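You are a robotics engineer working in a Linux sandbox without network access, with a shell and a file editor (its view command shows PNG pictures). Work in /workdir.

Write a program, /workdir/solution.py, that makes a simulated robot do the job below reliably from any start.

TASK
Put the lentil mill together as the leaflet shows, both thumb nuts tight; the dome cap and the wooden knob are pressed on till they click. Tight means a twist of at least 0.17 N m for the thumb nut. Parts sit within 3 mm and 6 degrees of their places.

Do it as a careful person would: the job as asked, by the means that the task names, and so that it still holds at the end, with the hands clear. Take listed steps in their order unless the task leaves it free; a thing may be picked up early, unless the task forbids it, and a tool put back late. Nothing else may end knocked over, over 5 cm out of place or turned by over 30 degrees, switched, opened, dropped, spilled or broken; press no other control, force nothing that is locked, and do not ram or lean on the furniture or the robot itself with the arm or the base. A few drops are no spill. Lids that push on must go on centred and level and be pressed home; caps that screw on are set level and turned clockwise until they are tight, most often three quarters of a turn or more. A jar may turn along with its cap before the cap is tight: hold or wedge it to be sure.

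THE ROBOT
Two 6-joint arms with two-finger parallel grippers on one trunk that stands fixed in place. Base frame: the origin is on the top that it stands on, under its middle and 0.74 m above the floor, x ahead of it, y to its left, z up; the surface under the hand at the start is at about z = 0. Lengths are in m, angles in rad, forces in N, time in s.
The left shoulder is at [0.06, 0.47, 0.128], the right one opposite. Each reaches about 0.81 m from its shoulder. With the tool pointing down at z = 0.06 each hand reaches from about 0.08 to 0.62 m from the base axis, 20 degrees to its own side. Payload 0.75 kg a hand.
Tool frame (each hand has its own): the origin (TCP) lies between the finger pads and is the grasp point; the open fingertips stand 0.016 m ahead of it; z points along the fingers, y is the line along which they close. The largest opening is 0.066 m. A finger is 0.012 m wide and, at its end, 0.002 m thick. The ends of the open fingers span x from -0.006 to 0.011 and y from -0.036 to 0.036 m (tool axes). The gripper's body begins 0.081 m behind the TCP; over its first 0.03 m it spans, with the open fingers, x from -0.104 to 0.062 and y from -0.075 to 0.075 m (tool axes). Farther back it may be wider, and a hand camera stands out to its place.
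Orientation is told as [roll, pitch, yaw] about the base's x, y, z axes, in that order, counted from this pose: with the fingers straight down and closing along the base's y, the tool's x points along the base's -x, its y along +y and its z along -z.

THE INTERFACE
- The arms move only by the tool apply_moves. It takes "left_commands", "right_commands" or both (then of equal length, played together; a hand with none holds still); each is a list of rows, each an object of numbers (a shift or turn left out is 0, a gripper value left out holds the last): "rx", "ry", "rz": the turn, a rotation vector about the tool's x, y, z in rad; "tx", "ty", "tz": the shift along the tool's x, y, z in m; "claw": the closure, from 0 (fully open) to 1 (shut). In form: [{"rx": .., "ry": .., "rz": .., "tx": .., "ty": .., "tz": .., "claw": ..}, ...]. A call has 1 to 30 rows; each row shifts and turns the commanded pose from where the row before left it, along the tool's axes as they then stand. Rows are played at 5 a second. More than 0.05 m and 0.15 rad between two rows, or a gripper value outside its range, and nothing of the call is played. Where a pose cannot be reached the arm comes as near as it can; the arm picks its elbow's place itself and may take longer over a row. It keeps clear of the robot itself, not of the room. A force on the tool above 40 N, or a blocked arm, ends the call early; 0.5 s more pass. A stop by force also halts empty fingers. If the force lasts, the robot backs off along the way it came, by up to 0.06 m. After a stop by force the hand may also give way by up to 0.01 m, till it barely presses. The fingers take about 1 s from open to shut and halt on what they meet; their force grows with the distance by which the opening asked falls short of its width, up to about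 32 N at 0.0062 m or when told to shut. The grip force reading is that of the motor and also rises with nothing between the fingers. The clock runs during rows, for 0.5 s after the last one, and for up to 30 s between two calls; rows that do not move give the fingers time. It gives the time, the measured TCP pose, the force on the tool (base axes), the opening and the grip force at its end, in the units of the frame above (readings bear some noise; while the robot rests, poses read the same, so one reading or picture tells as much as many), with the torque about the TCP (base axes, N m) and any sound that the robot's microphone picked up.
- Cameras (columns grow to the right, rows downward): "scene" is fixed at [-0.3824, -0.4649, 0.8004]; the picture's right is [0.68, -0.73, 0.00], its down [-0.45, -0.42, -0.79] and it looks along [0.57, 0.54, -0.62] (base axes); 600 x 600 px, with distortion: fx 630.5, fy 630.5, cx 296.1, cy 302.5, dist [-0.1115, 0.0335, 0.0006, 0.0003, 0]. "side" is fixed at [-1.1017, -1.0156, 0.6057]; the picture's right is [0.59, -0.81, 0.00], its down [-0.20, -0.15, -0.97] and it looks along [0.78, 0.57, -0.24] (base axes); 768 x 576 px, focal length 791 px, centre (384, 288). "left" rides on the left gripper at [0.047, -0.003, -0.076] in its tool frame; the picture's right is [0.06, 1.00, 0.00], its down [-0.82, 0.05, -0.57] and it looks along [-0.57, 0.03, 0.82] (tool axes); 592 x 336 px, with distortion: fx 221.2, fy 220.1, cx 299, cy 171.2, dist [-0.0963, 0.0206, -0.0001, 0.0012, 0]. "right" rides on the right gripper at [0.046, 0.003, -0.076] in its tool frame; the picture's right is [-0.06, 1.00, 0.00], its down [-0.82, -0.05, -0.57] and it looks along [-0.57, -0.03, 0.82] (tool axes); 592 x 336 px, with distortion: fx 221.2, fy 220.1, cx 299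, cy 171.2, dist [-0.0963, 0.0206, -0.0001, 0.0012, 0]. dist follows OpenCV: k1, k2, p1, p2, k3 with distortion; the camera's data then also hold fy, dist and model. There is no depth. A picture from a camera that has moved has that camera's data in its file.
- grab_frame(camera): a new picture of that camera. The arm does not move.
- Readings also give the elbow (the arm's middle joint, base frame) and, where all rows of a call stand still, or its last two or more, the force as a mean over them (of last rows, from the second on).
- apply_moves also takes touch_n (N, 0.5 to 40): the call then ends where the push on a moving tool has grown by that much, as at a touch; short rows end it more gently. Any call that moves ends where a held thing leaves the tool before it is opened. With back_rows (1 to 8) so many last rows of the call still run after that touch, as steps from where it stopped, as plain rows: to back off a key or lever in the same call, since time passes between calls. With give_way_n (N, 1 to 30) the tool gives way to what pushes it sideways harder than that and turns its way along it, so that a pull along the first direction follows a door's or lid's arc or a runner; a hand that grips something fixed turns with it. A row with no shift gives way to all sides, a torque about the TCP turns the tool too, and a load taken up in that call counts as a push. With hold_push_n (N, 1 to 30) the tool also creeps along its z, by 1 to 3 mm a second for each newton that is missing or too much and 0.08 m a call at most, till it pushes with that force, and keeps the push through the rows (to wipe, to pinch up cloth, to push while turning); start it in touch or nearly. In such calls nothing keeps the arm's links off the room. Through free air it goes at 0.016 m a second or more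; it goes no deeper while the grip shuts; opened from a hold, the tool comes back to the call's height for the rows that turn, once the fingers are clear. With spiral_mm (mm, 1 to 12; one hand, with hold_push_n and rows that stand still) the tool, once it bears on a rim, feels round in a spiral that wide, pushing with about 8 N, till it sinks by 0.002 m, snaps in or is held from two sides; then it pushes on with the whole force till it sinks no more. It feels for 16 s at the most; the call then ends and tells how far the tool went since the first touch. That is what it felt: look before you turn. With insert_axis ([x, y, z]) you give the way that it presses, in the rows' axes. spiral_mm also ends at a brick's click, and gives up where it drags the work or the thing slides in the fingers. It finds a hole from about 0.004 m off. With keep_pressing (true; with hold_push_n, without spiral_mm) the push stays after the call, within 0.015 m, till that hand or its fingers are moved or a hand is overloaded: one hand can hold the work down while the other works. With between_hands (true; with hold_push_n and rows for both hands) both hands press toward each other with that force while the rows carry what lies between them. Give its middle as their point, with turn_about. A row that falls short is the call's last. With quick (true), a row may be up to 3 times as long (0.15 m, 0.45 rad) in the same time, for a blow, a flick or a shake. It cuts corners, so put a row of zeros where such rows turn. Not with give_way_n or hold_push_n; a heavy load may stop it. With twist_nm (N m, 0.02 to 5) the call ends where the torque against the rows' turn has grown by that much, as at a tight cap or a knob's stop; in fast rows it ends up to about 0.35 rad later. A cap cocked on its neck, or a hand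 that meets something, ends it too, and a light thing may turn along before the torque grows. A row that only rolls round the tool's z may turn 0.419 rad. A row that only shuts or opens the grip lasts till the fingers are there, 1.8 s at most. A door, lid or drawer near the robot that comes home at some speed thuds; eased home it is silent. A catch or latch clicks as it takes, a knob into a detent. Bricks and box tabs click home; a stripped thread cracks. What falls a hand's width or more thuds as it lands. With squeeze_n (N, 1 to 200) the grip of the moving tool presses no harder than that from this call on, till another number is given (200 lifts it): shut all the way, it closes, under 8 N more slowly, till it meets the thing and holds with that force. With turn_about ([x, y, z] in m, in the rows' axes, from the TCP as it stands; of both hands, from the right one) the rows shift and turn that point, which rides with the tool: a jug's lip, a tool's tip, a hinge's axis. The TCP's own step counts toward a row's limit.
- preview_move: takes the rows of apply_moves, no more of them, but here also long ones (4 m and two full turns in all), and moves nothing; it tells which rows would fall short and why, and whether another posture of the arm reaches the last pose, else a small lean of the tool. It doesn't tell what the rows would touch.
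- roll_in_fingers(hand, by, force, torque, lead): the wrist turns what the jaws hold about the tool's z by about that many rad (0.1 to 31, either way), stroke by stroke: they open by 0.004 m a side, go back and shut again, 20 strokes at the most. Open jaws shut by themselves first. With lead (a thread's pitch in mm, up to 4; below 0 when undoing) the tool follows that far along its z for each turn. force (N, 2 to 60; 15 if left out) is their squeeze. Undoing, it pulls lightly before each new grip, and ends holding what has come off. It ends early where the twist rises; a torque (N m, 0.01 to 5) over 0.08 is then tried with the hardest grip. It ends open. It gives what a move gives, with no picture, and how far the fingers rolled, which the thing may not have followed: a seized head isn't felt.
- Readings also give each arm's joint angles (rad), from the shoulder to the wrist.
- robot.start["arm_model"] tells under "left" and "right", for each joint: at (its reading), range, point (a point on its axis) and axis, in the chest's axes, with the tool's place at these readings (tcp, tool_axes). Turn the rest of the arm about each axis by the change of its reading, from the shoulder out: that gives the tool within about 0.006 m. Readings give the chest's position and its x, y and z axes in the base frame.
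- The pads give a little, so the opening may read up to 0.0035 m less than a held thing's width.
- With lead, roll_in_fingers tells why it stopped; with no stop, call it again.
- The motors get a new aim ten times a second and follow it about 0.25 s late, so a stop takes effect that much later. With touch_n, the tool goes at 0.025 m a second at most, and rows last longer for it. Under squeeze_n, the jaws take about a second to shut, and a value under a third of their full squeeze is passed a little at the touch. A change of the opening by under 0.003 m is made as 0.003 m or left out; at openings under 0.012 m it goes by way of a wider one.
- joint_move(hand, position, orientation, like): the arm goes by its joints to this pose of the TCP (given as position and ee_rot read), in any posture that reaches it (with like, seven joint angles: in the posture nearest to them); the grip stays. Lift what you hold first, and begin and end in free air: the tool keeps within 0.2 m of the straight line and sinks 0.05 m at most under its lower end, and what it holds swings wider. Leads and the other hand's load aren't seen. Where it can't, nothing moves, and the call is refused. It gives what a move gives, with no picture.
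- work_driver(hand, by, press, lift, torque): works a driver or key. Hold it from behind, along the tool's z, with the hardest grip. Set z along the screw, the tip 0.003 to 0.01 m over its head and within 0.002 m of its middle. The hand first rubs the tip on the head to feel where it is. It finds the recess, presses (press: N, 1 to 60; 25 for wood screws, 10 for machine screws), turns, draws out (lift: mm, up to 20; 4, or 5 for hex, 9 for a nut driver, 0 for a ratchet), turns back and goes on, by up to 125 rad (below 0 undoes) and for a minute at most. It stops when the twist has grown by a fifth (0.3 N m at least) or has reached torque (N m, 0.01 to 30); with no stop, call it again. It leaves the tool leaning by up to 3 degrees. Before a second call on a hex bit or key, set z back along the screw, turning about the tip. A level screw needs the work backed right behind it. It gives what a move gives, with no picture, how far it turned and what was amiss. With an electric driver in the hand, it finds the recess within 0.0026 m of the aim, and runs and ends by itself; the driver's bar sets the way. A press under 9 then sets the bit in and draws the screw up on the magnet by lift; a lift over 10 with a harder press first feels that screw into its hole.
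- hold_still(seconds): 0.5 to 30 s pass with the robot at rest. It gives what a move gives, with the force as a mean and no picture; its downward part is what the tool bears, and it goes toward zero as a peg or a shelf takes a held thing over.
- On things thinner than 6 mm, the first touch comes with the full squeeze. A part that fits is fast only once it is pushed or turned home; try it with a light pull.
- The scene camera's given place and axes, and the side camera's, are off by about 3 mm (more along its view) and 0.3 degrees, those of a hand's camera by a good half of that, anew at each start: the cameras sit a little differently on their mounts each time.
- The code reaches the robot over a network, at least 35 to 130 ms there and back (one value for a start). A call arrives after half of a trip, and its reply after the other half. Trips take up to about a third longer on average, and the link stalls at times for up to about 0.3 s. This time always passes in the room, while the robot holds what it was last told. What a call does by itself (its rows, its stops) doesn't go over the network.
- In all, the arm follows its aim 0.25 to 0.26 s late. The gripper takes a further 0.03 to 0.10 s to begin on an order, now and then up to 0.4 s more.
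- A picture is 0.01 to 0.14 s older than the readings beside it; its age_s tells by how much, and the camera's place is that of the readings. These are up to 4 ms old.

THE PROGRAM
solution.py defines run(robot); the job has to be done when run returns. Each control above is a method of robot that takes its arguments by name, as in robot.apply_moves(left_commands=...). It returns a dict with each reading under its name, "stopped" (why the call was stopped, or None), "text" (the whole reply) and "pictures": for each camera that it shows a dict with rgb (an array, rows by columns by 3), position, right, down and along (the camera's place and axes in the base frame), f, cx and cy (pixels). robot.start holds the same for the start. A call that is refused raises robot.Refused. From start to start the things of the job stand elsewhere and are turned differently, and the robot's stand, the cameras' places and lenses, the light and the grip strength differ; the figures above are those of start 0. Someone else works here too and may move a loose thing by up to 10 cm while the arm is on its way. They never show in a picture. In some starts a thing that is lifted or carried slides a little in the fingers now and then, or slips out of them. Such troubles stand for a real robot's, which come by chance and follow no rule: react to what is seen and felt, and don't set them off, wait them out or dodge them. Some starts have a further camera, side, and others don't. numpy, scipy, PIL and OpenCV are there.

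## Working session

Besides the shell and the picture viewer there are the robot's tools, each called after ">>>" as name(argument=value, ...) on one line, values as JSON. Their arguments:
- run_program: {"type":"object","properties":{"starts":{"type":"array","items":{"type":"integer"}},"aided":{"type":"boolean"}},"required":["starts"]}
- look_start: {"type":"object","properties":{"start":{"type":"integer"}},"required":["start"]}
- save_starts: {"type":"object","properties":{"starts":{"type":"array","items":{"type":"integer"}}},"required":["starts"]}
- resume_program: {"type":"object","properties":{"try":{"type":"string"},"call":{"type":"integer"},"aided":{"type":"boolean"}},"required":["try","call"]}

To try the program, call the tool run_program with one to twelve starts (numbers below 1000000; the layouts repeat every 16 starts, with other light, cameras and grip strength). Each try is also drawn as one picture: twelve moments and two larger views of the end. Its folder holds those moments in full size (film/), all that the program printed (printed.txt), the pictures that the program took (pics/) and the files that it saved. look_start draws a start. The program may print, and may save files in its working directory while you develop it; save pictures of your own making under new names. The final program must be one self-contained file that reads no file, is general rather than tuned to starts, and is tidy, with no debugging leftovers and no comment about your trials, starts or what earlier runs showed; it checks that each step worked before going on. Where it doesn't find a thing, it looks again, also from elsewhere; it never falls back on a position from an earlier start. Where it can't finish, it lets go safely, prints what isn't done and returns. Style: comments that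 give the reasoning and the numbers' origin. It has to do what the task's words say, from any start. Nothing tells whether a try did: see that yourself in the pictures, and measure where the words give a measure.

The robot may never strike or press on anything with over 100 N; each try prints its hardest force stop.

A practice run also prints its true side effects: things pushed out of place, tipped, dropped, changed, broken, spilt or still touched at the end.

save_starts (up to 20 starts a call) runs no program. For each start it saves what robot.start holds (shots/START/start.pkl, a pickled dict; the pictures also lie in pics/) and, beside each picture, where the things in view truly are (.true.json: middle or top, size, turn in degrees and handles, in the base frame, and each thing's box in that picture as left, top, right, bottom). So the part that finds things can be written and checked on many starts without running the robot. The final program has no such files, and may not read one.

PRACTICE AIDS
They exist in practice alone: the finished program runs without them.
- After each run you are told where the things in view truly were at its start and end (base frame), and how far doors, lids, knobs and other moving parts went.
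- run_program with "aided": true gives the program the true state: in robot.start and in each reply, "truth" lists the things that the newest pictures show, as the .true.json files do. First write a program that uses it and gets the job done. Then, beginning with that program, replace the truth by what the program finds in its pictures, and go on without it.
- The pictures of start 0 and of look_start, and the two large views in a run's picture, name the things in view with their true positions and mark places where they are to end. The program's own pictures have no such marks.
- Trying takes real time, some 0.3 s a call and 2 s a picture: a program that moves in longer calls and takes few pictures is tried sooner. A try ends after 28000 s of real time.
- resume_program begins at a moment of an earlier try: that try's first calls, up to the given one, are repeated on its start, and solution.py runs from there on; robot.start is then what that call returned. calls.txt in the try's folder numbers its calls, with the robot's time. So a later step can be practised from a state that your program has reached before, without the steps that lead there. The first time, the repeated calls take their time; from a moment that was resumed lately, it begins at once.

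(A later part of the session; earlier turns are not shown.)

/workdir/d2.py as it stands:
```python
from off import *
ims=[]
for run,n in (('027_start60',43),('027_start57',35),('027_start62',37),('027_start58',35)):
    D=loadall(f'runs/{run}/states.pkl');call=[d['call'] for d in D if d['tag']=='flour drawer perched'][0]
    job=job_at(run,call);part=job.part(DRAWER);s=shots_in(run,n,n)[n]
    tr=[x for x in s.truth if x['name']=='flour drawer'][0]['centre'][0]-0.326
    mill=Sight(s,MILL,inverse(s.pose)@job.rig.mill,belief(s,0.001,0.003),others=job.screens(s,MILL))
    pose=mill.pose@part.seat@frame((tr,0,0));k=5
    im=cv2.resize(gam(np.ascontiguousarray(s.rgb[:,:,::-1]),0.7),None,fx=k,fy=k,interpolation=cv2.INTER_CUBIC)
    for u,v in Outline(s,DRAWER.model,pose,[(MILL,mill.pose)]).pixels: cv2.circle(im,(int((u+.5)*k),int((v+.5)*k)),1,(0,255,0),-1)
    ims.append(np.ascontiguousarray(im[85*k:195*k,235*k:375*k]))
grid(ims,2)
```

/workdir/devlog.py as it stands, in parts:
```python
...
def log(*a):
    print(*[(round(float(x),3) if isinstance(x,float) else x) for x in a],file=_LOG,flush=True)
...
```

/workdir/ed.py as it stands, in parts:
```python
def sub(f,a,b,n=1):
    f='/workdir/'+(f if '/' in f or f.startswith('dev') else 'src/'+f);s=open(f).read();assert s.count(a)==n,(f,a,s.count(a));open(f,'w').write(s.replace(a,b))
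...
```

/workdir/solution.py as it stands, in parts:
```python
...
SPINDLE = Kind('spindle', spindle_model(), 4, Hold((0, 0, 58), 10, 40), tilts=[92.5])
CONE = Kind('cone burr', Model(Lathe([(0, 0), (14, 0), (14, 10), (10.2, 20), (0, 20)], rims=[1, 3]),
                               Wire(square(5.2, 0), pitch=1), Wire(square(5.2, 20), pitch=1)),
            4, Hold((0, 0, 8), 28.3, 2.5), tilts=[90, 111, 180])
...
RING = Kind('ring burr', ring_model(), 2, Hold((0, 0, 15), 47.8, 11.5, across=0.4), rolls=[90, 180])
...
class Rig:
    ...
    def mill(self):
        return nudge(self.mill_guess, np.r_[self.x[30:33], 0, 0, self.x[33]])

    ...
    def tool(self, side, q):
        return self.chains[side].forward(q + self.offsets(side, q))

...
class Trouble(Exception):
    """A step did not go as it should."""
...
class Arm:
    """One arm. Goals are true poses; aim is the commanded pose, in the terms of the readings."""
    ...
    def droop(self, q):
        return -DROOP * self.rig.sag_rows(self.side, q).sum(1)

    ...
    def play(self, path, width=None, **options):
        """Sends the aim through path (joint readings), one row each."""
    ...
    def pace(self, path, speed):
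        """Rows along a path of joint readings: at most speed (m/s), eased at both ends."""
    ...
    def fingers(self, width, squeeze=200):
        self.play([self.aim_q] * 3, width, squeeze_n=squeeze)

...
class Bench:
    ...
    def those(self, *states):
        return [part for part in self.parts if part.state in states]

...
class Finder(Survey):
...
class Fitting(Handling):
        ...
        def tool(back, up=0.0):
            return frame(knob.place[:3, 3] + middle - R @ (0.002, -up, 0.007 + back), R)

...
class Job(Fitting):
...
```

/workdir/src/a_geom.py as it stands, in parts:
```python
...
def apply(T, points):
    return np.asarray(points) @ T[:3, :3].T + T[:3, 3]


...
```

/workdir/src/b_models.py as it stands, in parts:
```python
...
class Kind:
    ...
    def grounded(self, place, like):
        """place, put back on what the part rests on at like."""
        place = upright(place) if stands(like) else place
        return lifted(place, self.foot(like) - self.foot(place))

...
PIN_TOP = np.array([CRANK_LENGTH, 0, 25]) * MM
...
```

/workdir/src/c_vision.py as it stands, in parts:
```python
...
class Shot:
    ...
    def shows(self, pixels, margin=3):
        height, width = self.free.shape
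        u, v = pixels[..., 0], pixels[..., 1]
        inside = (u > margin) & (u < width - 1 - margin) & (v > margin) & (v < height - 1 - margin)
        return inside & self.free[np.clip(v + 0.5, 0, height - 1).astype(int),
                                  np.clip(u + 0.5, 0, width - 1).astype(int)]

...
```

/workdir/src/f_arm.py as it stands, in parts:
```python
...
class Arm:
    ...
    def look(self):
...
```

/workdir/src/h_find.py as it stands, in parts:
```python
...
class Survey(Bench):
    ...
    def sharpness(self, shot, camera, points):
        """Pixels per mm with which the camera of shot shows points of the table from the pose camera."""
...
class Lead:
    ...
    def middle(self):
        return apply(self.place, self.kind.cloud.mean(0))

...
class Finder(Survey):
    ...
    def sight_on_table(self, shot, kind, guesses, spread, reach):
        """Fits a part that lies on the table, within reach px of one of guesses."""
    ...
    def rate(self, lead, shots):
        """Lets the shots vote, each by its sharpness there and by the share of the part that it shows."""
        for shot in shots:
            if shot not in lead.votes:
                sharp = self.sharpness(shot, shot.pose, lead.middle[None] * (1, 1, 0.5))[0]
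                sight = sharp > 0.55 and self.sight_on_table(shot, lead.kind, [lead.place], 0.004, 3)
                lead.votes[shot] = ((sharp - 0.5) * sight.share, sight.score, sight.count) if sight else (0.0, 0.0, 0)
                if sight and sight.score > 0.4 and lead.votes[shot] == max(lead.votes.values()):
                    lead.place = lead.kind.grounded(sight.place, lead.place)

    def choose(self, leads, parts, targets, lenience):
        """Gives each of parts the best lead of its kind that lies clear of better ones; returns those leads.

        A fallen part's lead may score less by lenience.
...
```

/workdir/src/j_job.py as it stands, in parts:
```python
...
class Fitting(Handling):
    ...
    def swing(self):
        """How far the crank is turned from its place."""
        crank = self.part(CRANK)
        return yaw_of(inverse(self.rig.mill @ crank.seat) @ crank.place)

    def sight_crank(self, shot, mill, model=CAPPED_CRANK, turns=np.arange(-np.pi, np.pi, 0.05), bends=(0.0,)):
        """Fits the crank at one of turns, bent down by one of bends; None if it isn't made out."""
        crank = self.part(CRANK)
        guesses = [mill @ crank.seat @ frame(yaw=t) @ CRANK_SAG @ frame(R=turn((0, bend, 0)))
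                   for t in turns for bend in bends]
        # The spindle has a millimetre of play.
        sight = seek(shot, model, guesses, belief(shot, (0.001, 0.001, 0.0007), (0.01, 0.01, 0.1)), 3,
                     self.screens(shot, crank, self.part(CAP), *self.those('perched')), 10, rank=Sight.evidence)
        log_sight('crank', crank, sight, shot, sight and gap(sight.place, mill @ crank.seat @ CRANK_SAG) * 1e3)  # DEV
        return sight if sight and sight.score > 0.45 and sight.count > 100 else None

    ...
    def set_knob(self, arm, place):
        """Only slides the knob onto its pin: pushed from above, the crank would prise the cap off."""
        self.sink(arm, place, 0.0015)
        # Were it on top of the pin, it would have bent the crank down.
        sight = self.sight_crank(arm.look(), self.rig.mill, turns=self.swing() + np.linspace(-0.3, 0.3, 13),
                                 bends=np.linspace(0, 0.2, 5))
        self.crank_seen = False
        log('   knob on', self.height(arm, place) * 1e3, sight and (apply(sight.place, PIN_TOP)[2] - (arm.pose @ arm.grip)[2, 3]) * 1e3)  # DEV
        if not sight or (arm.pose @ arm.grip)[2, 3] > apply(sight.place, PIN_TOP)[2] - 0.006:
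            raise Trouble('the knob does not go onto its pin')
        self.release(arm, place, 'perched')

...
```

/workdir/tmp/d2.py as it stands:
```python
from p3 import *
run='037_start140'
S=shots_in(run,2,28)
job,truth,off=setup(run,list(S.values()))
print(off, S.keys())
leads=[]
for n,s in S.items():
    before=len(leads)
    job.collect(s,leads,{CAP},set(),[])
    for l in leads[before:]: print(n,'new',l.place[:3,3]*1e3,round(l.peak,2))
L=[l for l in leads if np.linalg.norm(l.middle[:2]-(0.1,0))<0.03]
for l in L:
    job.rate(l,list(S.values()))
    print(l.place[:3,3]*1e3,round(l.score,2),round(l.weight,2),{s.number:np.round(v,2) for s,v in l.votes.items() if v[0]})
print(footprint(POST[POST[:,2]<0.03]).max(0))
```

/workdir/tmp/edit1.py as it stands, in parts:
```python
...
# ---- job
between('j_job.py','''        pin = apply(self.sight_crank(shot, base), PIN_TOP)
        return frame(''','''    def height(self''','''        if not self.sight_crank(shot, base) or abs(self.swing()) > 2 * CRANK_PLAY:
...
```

```bash
cd /workdir && export PYTHONPATH=/workdir:$PYTHONPATH OPENBLAS_NUM_THREADS=1; cat > tmp/e.py <<'E'
from ed import *
sub('h_find.py','''        """Lets the shots vote, each by its sharpness there and by the share of the part that it shows."""
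        for shot in shots:
            if shot not in lead.votes:
                sharp = self.sharpness(shot, shot.pose, lead.middle[None] * (1, 1, 0.5))[0]
                sight = sharp > 0.55 and self.sight_on_table(shot, lead.kind, [lead.place], 0.004, 3)
                lead.votes[shot] = ((sharp - 0.5) * sight.share, sight.score, sight.count) if sight else (0.0, 0.0, 0)
                if sight and sight.score > 0.4 and lead.votes[shot] == max(lead.votes.values()):
                    lead.place = lead.kind.grounded(sight.place, lead.place)
''','''        """Lets the shots vote, each by its sharpness there and by the share of the part that it shows.

        The sharpest comes first, as it tells the place best: far from the mill the two arms disagree by up to 8 mm.
        """
        fresh = {shot: self.sharpness(shot, shot.pose, lead.middle[None] * (1, 1, 0.5))[0]
                 for shot in shots if shot not in lead.votes}
        for shot, sharp in sorted(fresh.items(), key=lambda pair: -pair[1]):
            sight = sharp > 0.55 and self.sight_on_table(shot, lead.kind, [lead.place], 0.004, 3 + 2 * int(sharp))
            lead.votes[shot] = ((sharp - 0.5) * sight.share, sight.score, sight.count) if sight else (0.0, 0.0, 0)
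            if sight and sight.score > 0.4 and lead.votes[shot] == max(lead.votes.values()):
                lead.place = lead.kind.grounded(sight.place, lead.place)
''')
sub('j_job.py',"return sight if sight and sight.score > 0.45 and sight.count > 100 else None","return sight if sight and sight.score > 0.4 and sight.count > 70 else None   # blurred, it scores 0.45")
sub('j_job.py','''        sight = self.sight_crank(arm.look(), self.rig.mill, turns=self.swing() + np.linspace(-0.3, 0.3, 13),
                                 bends=np.linspace(0, 0.2, 5))
        self.crank_seen = False
''','''        sight = self.sight_crank(arm.look(), self.rig.mill, turns=self.swing() + np.linspace(-0.4, 0.4, 17),
                                 bends=np.linspace(0, 0.2, 5))
        self.crank_seen = False
        pin = sight and apply(sight.place, PIN_TOP) - (arm.pose @ arm.grip)[:3, 3]
''')
sub('j_job.py',"        if not sight or (arm.pose @ arm.grip)[2, 3] > apply(sight.place, PIN_TOP)[2] - 0.006:\n","        if not sight or pin[2] < 0.006 or np.hypot(*pin[:2]) > 0.006:\n")
sub('j_job.py',"sight and (apply(sight.place, PIN_TOP)[2] - (arm.pose @ arm.grip)[2, 3]) * 1e3)  # DEV","sight and pin * 1e3)  # DEV")
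E
cat ed.py; python3 tmp/e.py; cat e0.py build.sh tail_drop.py; python3 tmp/d2.py | tail -7 | cut -c1-60; cat src/b_models.py | sed -n 1,232p
```

```text
def sub(f,a,b,n=1):
    f='/workdir/'+(f if '/' in f or f.startswith('dev') else 'src/'+f);s=open(f).read();assert s.count(a)==n,(f,a,s.count(a));open(f,'w').write(s.replace(a,b))
def between(f,a,b,new):
    "replace from a up to (not including) b; b=None: to the end"
    f='/workdir/'+(f if '/' in f or f.startswith('dev') else 'src/'+f);s=open(f).read();assert s.count(a)==1,(f,a,s.count(a));i=s.index(a);j=len(s) if b is None else s.index(b,i+1)
    open(f,'w').write(s[:i]+new+s[j:])

#!/bin/sh
cat src/[a-y]_*.py devlog.py $1 > solution.py
def truth_of(job,arm,part,near):
    shot=arm.look();c=[x for x in shot.truth or [] if x['name']==part.kind.name]
    if not c: return None
    t=min(c,key=lambda x:np.linalg.norm(np.array(x['centre'])-near));return [round(v*1e3) for v in t['centre']],t['tilt']
def drive(job,part,done,limit):
    troubled=False
    for n in range(1,limit):
        if not troubled and done(): return n
        log_round(job,part,n,troubled)
        try:
            if troubled: job.take_stock()
            troubled=False
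            if not done(): job.advance(part)
        except (Trouble,job.robot.Refused) as t:
            log('TROUBLE',str(t)[:200],[f'{f.name}:{f.lineno}' for f in traceback.extract_tb(t.__traceback__)][1:]);troubled=True
            if isinstance(t,NotFound): return 0
    return 0
def run(robot):
    rng=np.random.default_rng(int(robot.start['pictures']['scene']['rgb'].sum())+SALT)
    job=Job(Counted(robot));job.prepare();job.search(job.first_shots);job.first_shots=()
    job.hemmed_in=lambda p:False;job.in_lane=lambda p:False
    kinds=[TESTED[i] for i in rng.permutation(len(TESTED))][:COUNT]
    for kind in kinds:
      part=job.part(kind)
      try:
        for _ in range(4):
            if job.those('missing'): job.search(())
            ups=[turn((0,0,t))[0] for t in 2*half_turn(4)]
            if kind is CRANK: ups=[ups[0],ups[2]] if rng.uniform()<0.3 else [ups[1],ups[3]]
            plan=Planner(job,part).to_table(part.place,ups,job.spots(part)[:8])
            if plan is NO_PLAN: plan=Planner(job,part).shift()
            try:
                if plan is not NO_PLAN and job.take(part,plan): break
            except Trouble as t: log('setup',t);job.take_stock()
        arm=plan.arm
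        if not arm or arm.held is not part: log('RESULT',kind.name,'no setup');continue
        tool=lifted(plan.place,rng.uniform(0.04,0.08))@plan.grip
        sign=np.sign(tool[2,0]) or 1
        for extra in(rng.uniform(0,0.45),0.0):
            t2=tool@frame(R=turn((0,sign*extra,0)))
            if job.strain(arm,t2,0.06,job.clutter(),0.0)<3: break
        job.travel(arm,t2);arm.fingers(min(0.066,plan.hold.width+0.025));arm.fingers(min(0.066,plan.hold.width+0.025))
        part.place=arm.pose@arm.grip;arm.held=None;part.lose();log('TEST',kind.name,part.place[:3,3]*1e3);t0=arm.reply['time']
        job.rise_clear(arm)
        n=drive(job,part,lambda:part.state=='held',16)
        log('RESULT',kind.name,'rounds',n,'time',max(a.reply['time'] for a in job.arms)-t0,n and truth_of(job,job.left,part,job.left.pose[:3,3]))
        if n: job.put_aside(job.left);part.tumbled=False;part.state='loose'
        else: job.take_stock();job.parts.remove(part) if kind is not SPINDLE else setattr(part,'state','gone')
      except (Trouble,robot.Refused) as t:
        log('RESULT',kind.name,'ERROR',str(t)[:100])
        if 'cap' in str(t) and 'DEV' in str(t): break
        job.take_stock()
    job.withdraw()
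TESTED=[SPINDLE,CONE,RING,NUT,COLLAR,CRANK,CAP,KNOB];COUNT=5;SALT=0
28 new [367.025 -45.351   0.   ] 0.5
[101.476  -2.386   0.   ] 0.55 0.76 {27: array([  0.58,   0.
[101.472  -2.403   0.   ] 0.55 0.77 {27: array([  0.58,   0.
[101.408  -2.454   0.   ] 0.55 0.77 {27: array([  0.57,   0.
[101.111   6.244   0.   ] 0.41 0.77 {27: array([  0.6 ,   0.
[101.416  -2.439   0.   ] 0.55 0.78 {27: array([  0.57,   0.
[0.051 0.055]


# ----------------------------------------------------------------------------
# The mill and its parts, in mm as measured in close pictures. Each frame has z
# up from the thing's foot. The mill's x runs from the drawer's side to the
# back, its y along the two studs.
# ----------------------------------------------------------------------------

PLINTH = 8.0           # also the floor of the drawer's opening
DECK = 66.0            # top of the wooden body
FRONT = -52.0
STUD_Y = 70.0
POST_TOP = DECK + 20   # the hopper's ears lie here
STUD_TOP = DECK + 34.8
BEARING = DECK - 10    # the spindle's shoulder stands here
BLOCK_TOP = 17.0       # and here in its wooden block
CRANK_LENGTH = 64.0


def mill_model():
    shapes = [
        Block((FRONT, -85, PLINTH), (-FRONT, 85, DECK), skip=('-z',), bore=20),
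        Block((-61.5, -97.3, 0), (61.5, 97.3, PLINTH), skip=('+z',), pitch=6),
        Lathe([(41.9, DECK), (17.8, DECK), (17.8, DECK - 20)], rims=[0, 1], pitch=2.5),
        Lathe([(33, DECK), (33, DECK + 8), (26, DECK + 8), (26, DECK)], rims=[1, 2], slot=5, pitch=2.5),
        Lathe([(9, BEARING), (5.3, BEARING)]),
        Wire([(FRONT - 0.3, y, DECK + z) for y, z in ((22.2, -16.4), (22.2, -3.9), (-22.2, -3.9), (-22.2, -16.4))],
             pitch=2.5),
        Wire([(FRONT, y, z) for y, z in ((31, PLINTH), (31, 41.8), (-31, 41.8), (-31, PLINTH))], False, 2.5)]
    for side in (-1, 1):
        shapes.append(Lathe([(10.8, DECK), (8.8, DECK + 4), (8.9, POST_TOP + 0.2), (3, POST_TOP + 0.2), (3, STUD_TOP),
                             (0, STUD_TOP)], rims=[0, 2, 4], place=frame((0, side * STUD_Y * MM, 0))))
        shapes += [Wire([(end * 32.6, side * 5, DECK + 8), (end * 25.6, side * 5, DECK + 8)], False)
                   for end in (-1, 1)]
    return Model(*shapes)


def drawer_model():
    """Origin behind the front plate, whose rounded top seems 1.7 mm lower than it is; x runs toward the back."""
    return Model(
        Block((0, -28, 0), (88.4, -24, 32), skip=('+y', '-x', '+x')),
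        Block((0, 24, 0), (88.4, 28, 32), skip=('-y', '-x', '+x')),
        Block((84.2, -28, 0), (88.4, 28, 32), skip=('-x',)),
        *[Wire([(4, -24, z), (84.2, -24, z), (84.2, 24, z), (4, 24, z)], pitch=3) for z in (4, 32)],
        Block((-6, -32.5, 0), (-0.2, 32.5, 35.3)),
        Lathe([(4.5, 6), (4.5, 11.3), (8.4, 15.3), (8.4, 20.5), (4.2, 22.6), (0, 22.6)], rims=[2],
              place=frame((0, 0, 18.8 * MM), turn((0, -np.pi / 2, 0)))))


def spindle_model():
    """Origin under its shoulder."""
    return Model(
        Lathe([(0, -12), (5, -12), (5, 0), (8, 0), (8, 10), (0, 10)], rims=[1, 3, 4], pitch=1),
        Block((-5, -5, 10), (5, 5, 25.9), 1),
        Lathe([(5, 25.9), (5, 76.3), (0, 76.3)], rims=[1]),
        Block((-3.5, -3.5, 76.3), (3.5, 3.5, 86.7), 1),
        Lathe([(2.3, 88.2), (2.3, 95.5), (1.8, 96), (0, 96)], rims=[0, 2], pitch=0.8))


def hopper_model():
    """The ears lie along x, the hub's two spokes along y."""
    ears = (-STUD_Y, STUD_Y)
    return Model(
        Lathe([(22.5, 3.5), (22.2, 12), (36.1, 36), (33.9, 36), (19.5, 12), (18.9, 3.5), (18.9, 0)],
              rims=[0, 2, 3, 5], pitch=2),
        Plate((*ears, 8.9), [(-STUD_Y, 12.1), (0, 27), (STUD_Y, 12.1)], 0, 3.5, 2, bore=19.4),
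        Lathe([(9.6, 26.2), (9.6, 36), (5.4, 36), (5.4, 26.2)], rims=[0, 1, 2]),
        *[Lathe([(3.35, 3.5), (3.35, 0)], rims=[0], place=frame((x * MM, 0, 0))) for x in ears],
        *[Block((-2.5, y, 31), (2.5, y + 20.4, 34.5), 2, skip=('-y', '+y')) for y in (-30, 9.6)])


def ring_model():
    """The lugs lie along x."""
    return Model(Lathe([(23.9, 0), (23.9, 19.9), (18.9, 19.9), (15.7, 0), (23.9, 0)], rims=range(4)),
                 Block((23.9, -4, 0), (31, 4, 6.8), 1.2, skip=('-x',)),
                 Block((-31, -4, 0), (-23.9, 4, 6.8), 1.2, skip=('+x',)))


def crank_model():
    """Origin in the square hole; x runs toward the pin."""
    return Model(Plate((0, CRANK_LENGTH, 5.5), [(0, 10.5), (CRANK_LENGTH, 8.9)], 6, 11.5),
                 Lathe([(0, 0), (10.5, 0), (10.5, 11.4)], rims=[1]),
                 Wire(square(3.72, 0), pitch=1), Wire(square(3.72, 11.5), pitch=1),
                 Lathe([(3.4, 0), (3.4, 11.5), (3.4, 24), (2.3, 25), (0, 25)], rims=[0, 1, 3], pitch=1,
                       place=frame((CRANK_LENGTH * MM, 0, 0))))


def dome(height):
    return Lathe([(3, 0), (8.6, 0), (8.5, 8.6), (8, 10.4), (6.8, 12.8), (3.8, 14.5), (0, 15)], rims=[0, 1], pitch=0.7,
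                 place=frame(height * MM * UP))


def knob_body(x, z):
    return Lathe([(4.3, 0), (8.2, 0), (10.2, 6.4), (13.1, 14.7), (13.4, 21.6), (12, 23.7), (8, 29.2), (0, 29.2)],
                 rims=[0, 1, 6], pitch=1, place=frame((x * MM, 0, z * MM)))


MILL = mill_model()
MILL_BOX = Block((-58, -92, 0), (58, 92, DECK + 8))
LEAFLET_SIZE = (154, 211, 261)   # a board that leans back; its upper corner from the middle of its lower edge
LEAFLET = Model(Wire(np.array(LEAFLET_SIZE) * [(0, -1, 0), (0, 1, 0), (1, 1, 1), (1, -1, 1)], pitch=6))
BLOCK = Model(Lathe([(27, -BLOCK_TOP), (27, 0), (0, 0)], rims=[0, 1], pitch=2))


# Leans of the hand about its closing axis, in the order tried: upright is best, leaning reaches farther.
LEANS = (0.0, -0.1, 0.1, -0.2, 0.2, -0.35, 0.35, -0.5, 0.5, -0.65, -0.8)


class Hold:
    """A way to hold a part: the pads close on point, across width, with the fingertips no lower than floor.

    spins lists the hand's headings in the part's frame, where only some will do; across is the strain
    of a heading along the part's y. The point lies ahead of the wrist's axis, along the tool's x, by as
    much as the middle of the pads does.
    """

    def __init__(self, point, width, floor, spins=np.arange(24) * np.pi / 12, leans=LEANS, ahead=2.0, across=0.0):
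        self.point, self.spins, self.leans, self.across = np.array(point) * MM, spins, leans, across
        self.width, self.floor, self.ahead = width * MM, floor * MM, ahead * MM
        self.jaws = min(FULL_OPENING, self.width + 0.018)   # the opening with which the hand comes down
        self.snug = copy(self)   # the same, for where there is little room
        self.snug.jaws, self.snug.snug = min(FULL_OPENING, self.width + 0.01), self.snug

    def fits(self, opening):
        """Whether shut fingers that read opening have the part between them; the pads give by up to 3.5 mm."""
        return max(0.001, self.width - 0.005) < opening < self.width + 0.003


class Kind:
    """A sort of part. The first of its holds is for fitting it; the others will do for moving it about.

    fold is the order of its symmetry about z (0: round). After a fall it may also come to rest
    tilted about its y by one of tilts, or about its x by one of rolls (degrees).
    """

    def __init__(self, name, model, fold, *holds, tilts=(), rolls=()):
        self.name, self.model, self.fold = name, model, fold
        self.holds, self.hold = holds, holds[0]
        self.cloud = model.cloud()
        self.rests = [self.resting(turn(np.radians(t)))
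                      for t in [(0, 0, 0)] + [(0, t, 0) for t in tilts] + [(t, 0, 0) for t in rolls]]

    def resting(self, R):
        """The pose with axes R in which it lies on the table, in the middle of its footprint."""
        cloud = self.cloud @ R.T
        return frame(-cloud.min(0) - np.ptp(cloud, axis=0) * (0.5, 0.5, 0), R)

    def foot(self, place):
        return apply(place, self.cloud)[:, 2].min()

    def top(self, place):
        return apply(place, self.cloud)[:, 2].max()

    def grounded(self, place, like):
        """place, put back on what the part rests on at like."""
        place = upright(place) if stands(like) else place
        return lifted(place, self.foot(like) - self.foot(place))

    def turns(self, step=np.pi / 12):
        """The turns about z that leave it looking the same."""
        return np.arange(0, 2 * np.pi - 1e-6, 2 * np.pi / self.fold if self.fold else step)


ALONG, ACROSS = (0, np.pi), (np.pi / 2, -np.pi / 2)
# Only with the hand headed like the drawer does its camera show the mill's opening. Leaning
# forward, the fingers would meet the mill; leaning far back, the drawer's front plate.
DRAWER = Kind('flour drawer', drawer_model(), 1, Hold((19, 0, 20), 56.2, 10, (0,), (0, -0.1, -0.2)),
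              *[Hold((x, 0, 20), 56.2, 10, ALONG) for x in (42, 72)], Hold((85.1, 0, 25), 4.2, 16, ACROSS),
              *[Hold((42, y, 25), 4.2, 16, ALONG) for y in (-26, 26)])
DRAWER_KNOB = Hold((-19, 0, 18.5), 16.8, 0)
# All that shows of the drawer once it is in, as seen from over its knob: edges that are rounded seem to lie lower.
DRAWER_FRONT = Model(Block((-6.3, -32.7, 0.5), (0, 32.7, 35.4), 1.2),
                     Lathe([(4.5, 6.3), (4.5, 15.1), (8.4, 15.1), (8.4, 20.3), (2.5, 23.5), (0, 23.5)], rims=[2, 4],
                           pitch=1.2, place=frame((0, 0, 18.3 * MM), turn((0, -np.pi / 2, 0)))))
SPINDLE = Kind('spindle', spindle_model(), 4, Hold((0, 0, 58), 10, 40), tilts=[92.5])
CONE = Kind('cone burr', Model(Lathe([(0, 0), (14, 0), (14, 10), (10.2, 20), (0, 20)], rims=[1, 3]),
                               Wire(square(5.2, 0), pitch=1), Wire(square(5.2, 20), pitch=1)),
            4, Hold((0, 0, 8), 28.3, 2.5), tilts=[90, 111, 180])
# On the ring the fingertips stay clear of its seat's rim. Its lugs have 1 mm of play, best judged from along them.
RING = Kind('ring burr', ring_model(), 2, Hold((0, 0, 15), 47.8, 11.5, across=0.4), rolls=[90, 180])
HOPPER = Kind('hopper', hopper_model(), 2, Hold((0, 0, 30), 19.2, 24, ACROSS), Hold((0, 0, 30), 19.2, 24))
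# A nut is turned about the wrist's axis: the hand is upright, and the nut on that axis or nearly.
NUT = Kind('thumb nut', Model(Lathe([(3.6, 0), (6.8, 0), (6.8, 5), (11.7, 5), (11.7, 15), (3.1, 15), (3.6, 0)],
                                    rims=range(6), pitch=1)),
           0, Hold((0, 0, 15), 23.7, 7, leans=(0,), ahead=1.0), Hold((0, 0, 13), 23.7, 5), tilts=[45, 90, 180])
NUT_ON_STUD = Hold((0, 0, 15), 23.7, 8, ahead=0.0)
COLLAR = Kind('spacer collar', Model(Lathe([(10.55, 0), (10.55, 9.8), (5.15, 9.8), (5.15, 0), (10.55, 0)],
                                           rims=[0, 1, 2], pitch=1)), 0, Hold((0, 0, 7), 21, 2), tilts=[90])
CRANK = Kind('mill crank', crank_model(), 1, Hold((25, 0, 8), 11, 2.5, ALONG), Hold((45, 0, 8), 11, 2.5, ALONG),
             Hold((0, 0, 8), 21, 2.5), Hold((CRANK_LENGTH, 0, 20), 6.8, 13.5), tilts=[190], rolls=[90, -90])
CAP = Kind('dome cap', Model(dome(0)), 0, Hold((0, 0, 6), 17, 2), tilts=[90, 180])
KNOB = Kind('wooden knob', Model(knob_body(0, 0)), 0, Hold((0, 0, 18), 26.6, 11), tilts=[71, 88, 127, 180])
KNOB_HEIGHT = 0.0292
RING_BODY, RING_LUGS = Model(RING.model.shapes[0]), Model(*RING.model.shapes[1:])
SPINDLE_IN_BLOCK = Model(*SPINDLE.model.shapes, *BLOCK.shapes)
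# What tells the heading of the spindle in the mill: its upper square, and the square hole in the cone's top.
SPINDLE_TOP = Model(*SPINDLE.model.shapes[2:], Wire(square(5.2, DECK - BEARING + 20), pitch=0.7))
CAPPED_CRANK = Model(*CRANK.model.shapes, dome(11.7))
KNOBBED_CRANK = Model(*CAPPED_CRANK.shapes, knob_body(CRANK_LENGTH, 13))
CRANK_SAG = frame(R=turn((0, 0.05, 0)))   # the play on its square lets the crank hang by 3 degrees
PIN_TOP = np.array([CRANK_LENGTH, 0, 25]) * MM


def seat(x, y, z, yaw=0.0):
    return frame(np.array([x, y, z]) * MM, yaw=yaw)


# The leaflet's steps, with each part's place in the mill's frame. The crank points at the right-hand stud.
STEPS = [(DRAWER, seat(FRONT, 0, PLINTH)),
         (SPINDLE, seat(0, 0, BEARING)),
         (CONE, seat(0, 0, DECK)),
         (RING, seat(0, 0, DECK)),
         (HOPPER, seat(0, 0, POST_TOP, np.pi / 2)),
         (NUT, seat(0, STUD_Y, POST_TOP + 3.5)),
         (NUT, seat(0, -STUD_Y, POST_TOP + 3.5)),
         (COLLAR, seat(0, 0, POST_TOP + 36)),
         (CRANK, seat(0, 0, BEARING + 76.7, -np.pi / 2)),
         (CAP, seat(0, 0, BEARING + 88)),
         (KNOB, seat(0, -CRANK_LENGTH - 1.2, BEARING + 85.2, -np.pi / 2))]

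# For each part: how high over its seat it must arrive to clear what it goes onto, and the heights
# over its seat at which it meets a close fit (mm).
WAYS_IN = {SPINDLE: (32, (12,)),
           CONE: (86, (78, 66.3, 16)),
           RING: (86, (8,)),
           HOPPER: (66, (31.8, 20.1, 14.8)),
           NUT: (11.3, (11.3,)),
           COLLAR: (30, (22, 10.3)),
           CRANK: (19.7, (11.7,)),
           CAP: (8, (8,)),
           KNOB: (13.3, (13.3,))}
```

```bash
cd /workdir && export PYTHONPATH=/workdir:$PYTHONPATH OPENBLAS_NUM_THREADS=1; cat > e10.py <<'E'

# dev: let go of parts on purpose on the way over the mill, to test the recovery
_swing,_lower=Arm.swing,Job.lower
_RNG=[None];_DONE=set();_ARMED=[False]
def swing(self,stops,speed=0.2,width=None):
    if not(_ARMED[0] and self.held): return _swing(self,stops,speed,width)
    _ARMED[0]=False
    corners=[self.aim_q]+[q+self.droop(q) for q in stops]
    path=np.vstack([corners[0]]+[np.linspace(a,b,12)[1:] for a,b in zip(corners,corners[1:])])
    rows=list(self.pace(path,speed));at=np.array([(self.rig.tool(self.side,q)@self.grip)[:3,3] for q in rows])
    d=np.abs(at-self.rig.mill[:3,3])[:,:2];near=np.flatnonzero((d[:,0]<0.08)&(d[:,1]<0.11))
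    near=near[:-2] if len(near)>2 else near
    i=max(1,_RNG[0].choice(near)-1)
    self.play(rows[:i]);self.play((rows[i:]+rows[-1:]*3)[:3],min(0.066,self.hold.width+0.014))
    log('TEST',self.held.kind.name,(at[min(i+1,len(at)-1)]-self.rig.mill[:3,3])*1e3,self.reply['time'])
    self.fingers(min(0.066,self.hold.width+0.02))
    raise Trouble('dev drop')
def lower(self,arm):
    if _RNG[0] is None: _RNG[0]=np.random.default_rng(int(self.robot.start['pictures']['scene']['rgb'].sum()))
    if id(arm.held) not in _DONE:
        _DONE.add(id(arm.held));_ARMED[0]=_RNG[0].uniform()<(0.15 if arm.held.kind in(SPINDLE,CONE,RING) else 0.35)
    return _lower(self,arm)
Arm.swing,Job.lower=swing,lower
_collect=Finder.collect
def collect(self,shot,*a):
    for p in self.those('missing'):
        if p.tumbled:
            for t in shot.truth or []:
                key=(t['name'],tuple(np.round(t['centre'],3)))
                if t['name']==p.kind.name and key not in _DONE: _DONE.add(key);log('LIES',t['name'],(np.array(t['centre'])-self.rig.mill[:3,3])*1e3,t['tilt'])
    return _collect(self,shot,*a)
Finder.collect=collect
_search=Finder.search
def search(self,shots):
    try: _search(self,shots)
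    except NotFound:
        if any(p.tumbled and p.place is not None for p in self.those('missing')): raise KeyboardInterrupt('dev: not found')
        raise
Finder.search=search
_run=run
def run(robot):
    try: _run(robot)
    except KeyboardInterrupt as e: print(e)
E
./build.sh e10.py; python3 -c "import ast;ast.parse(open('solution.py').read())"
```

```text
(no output)
```

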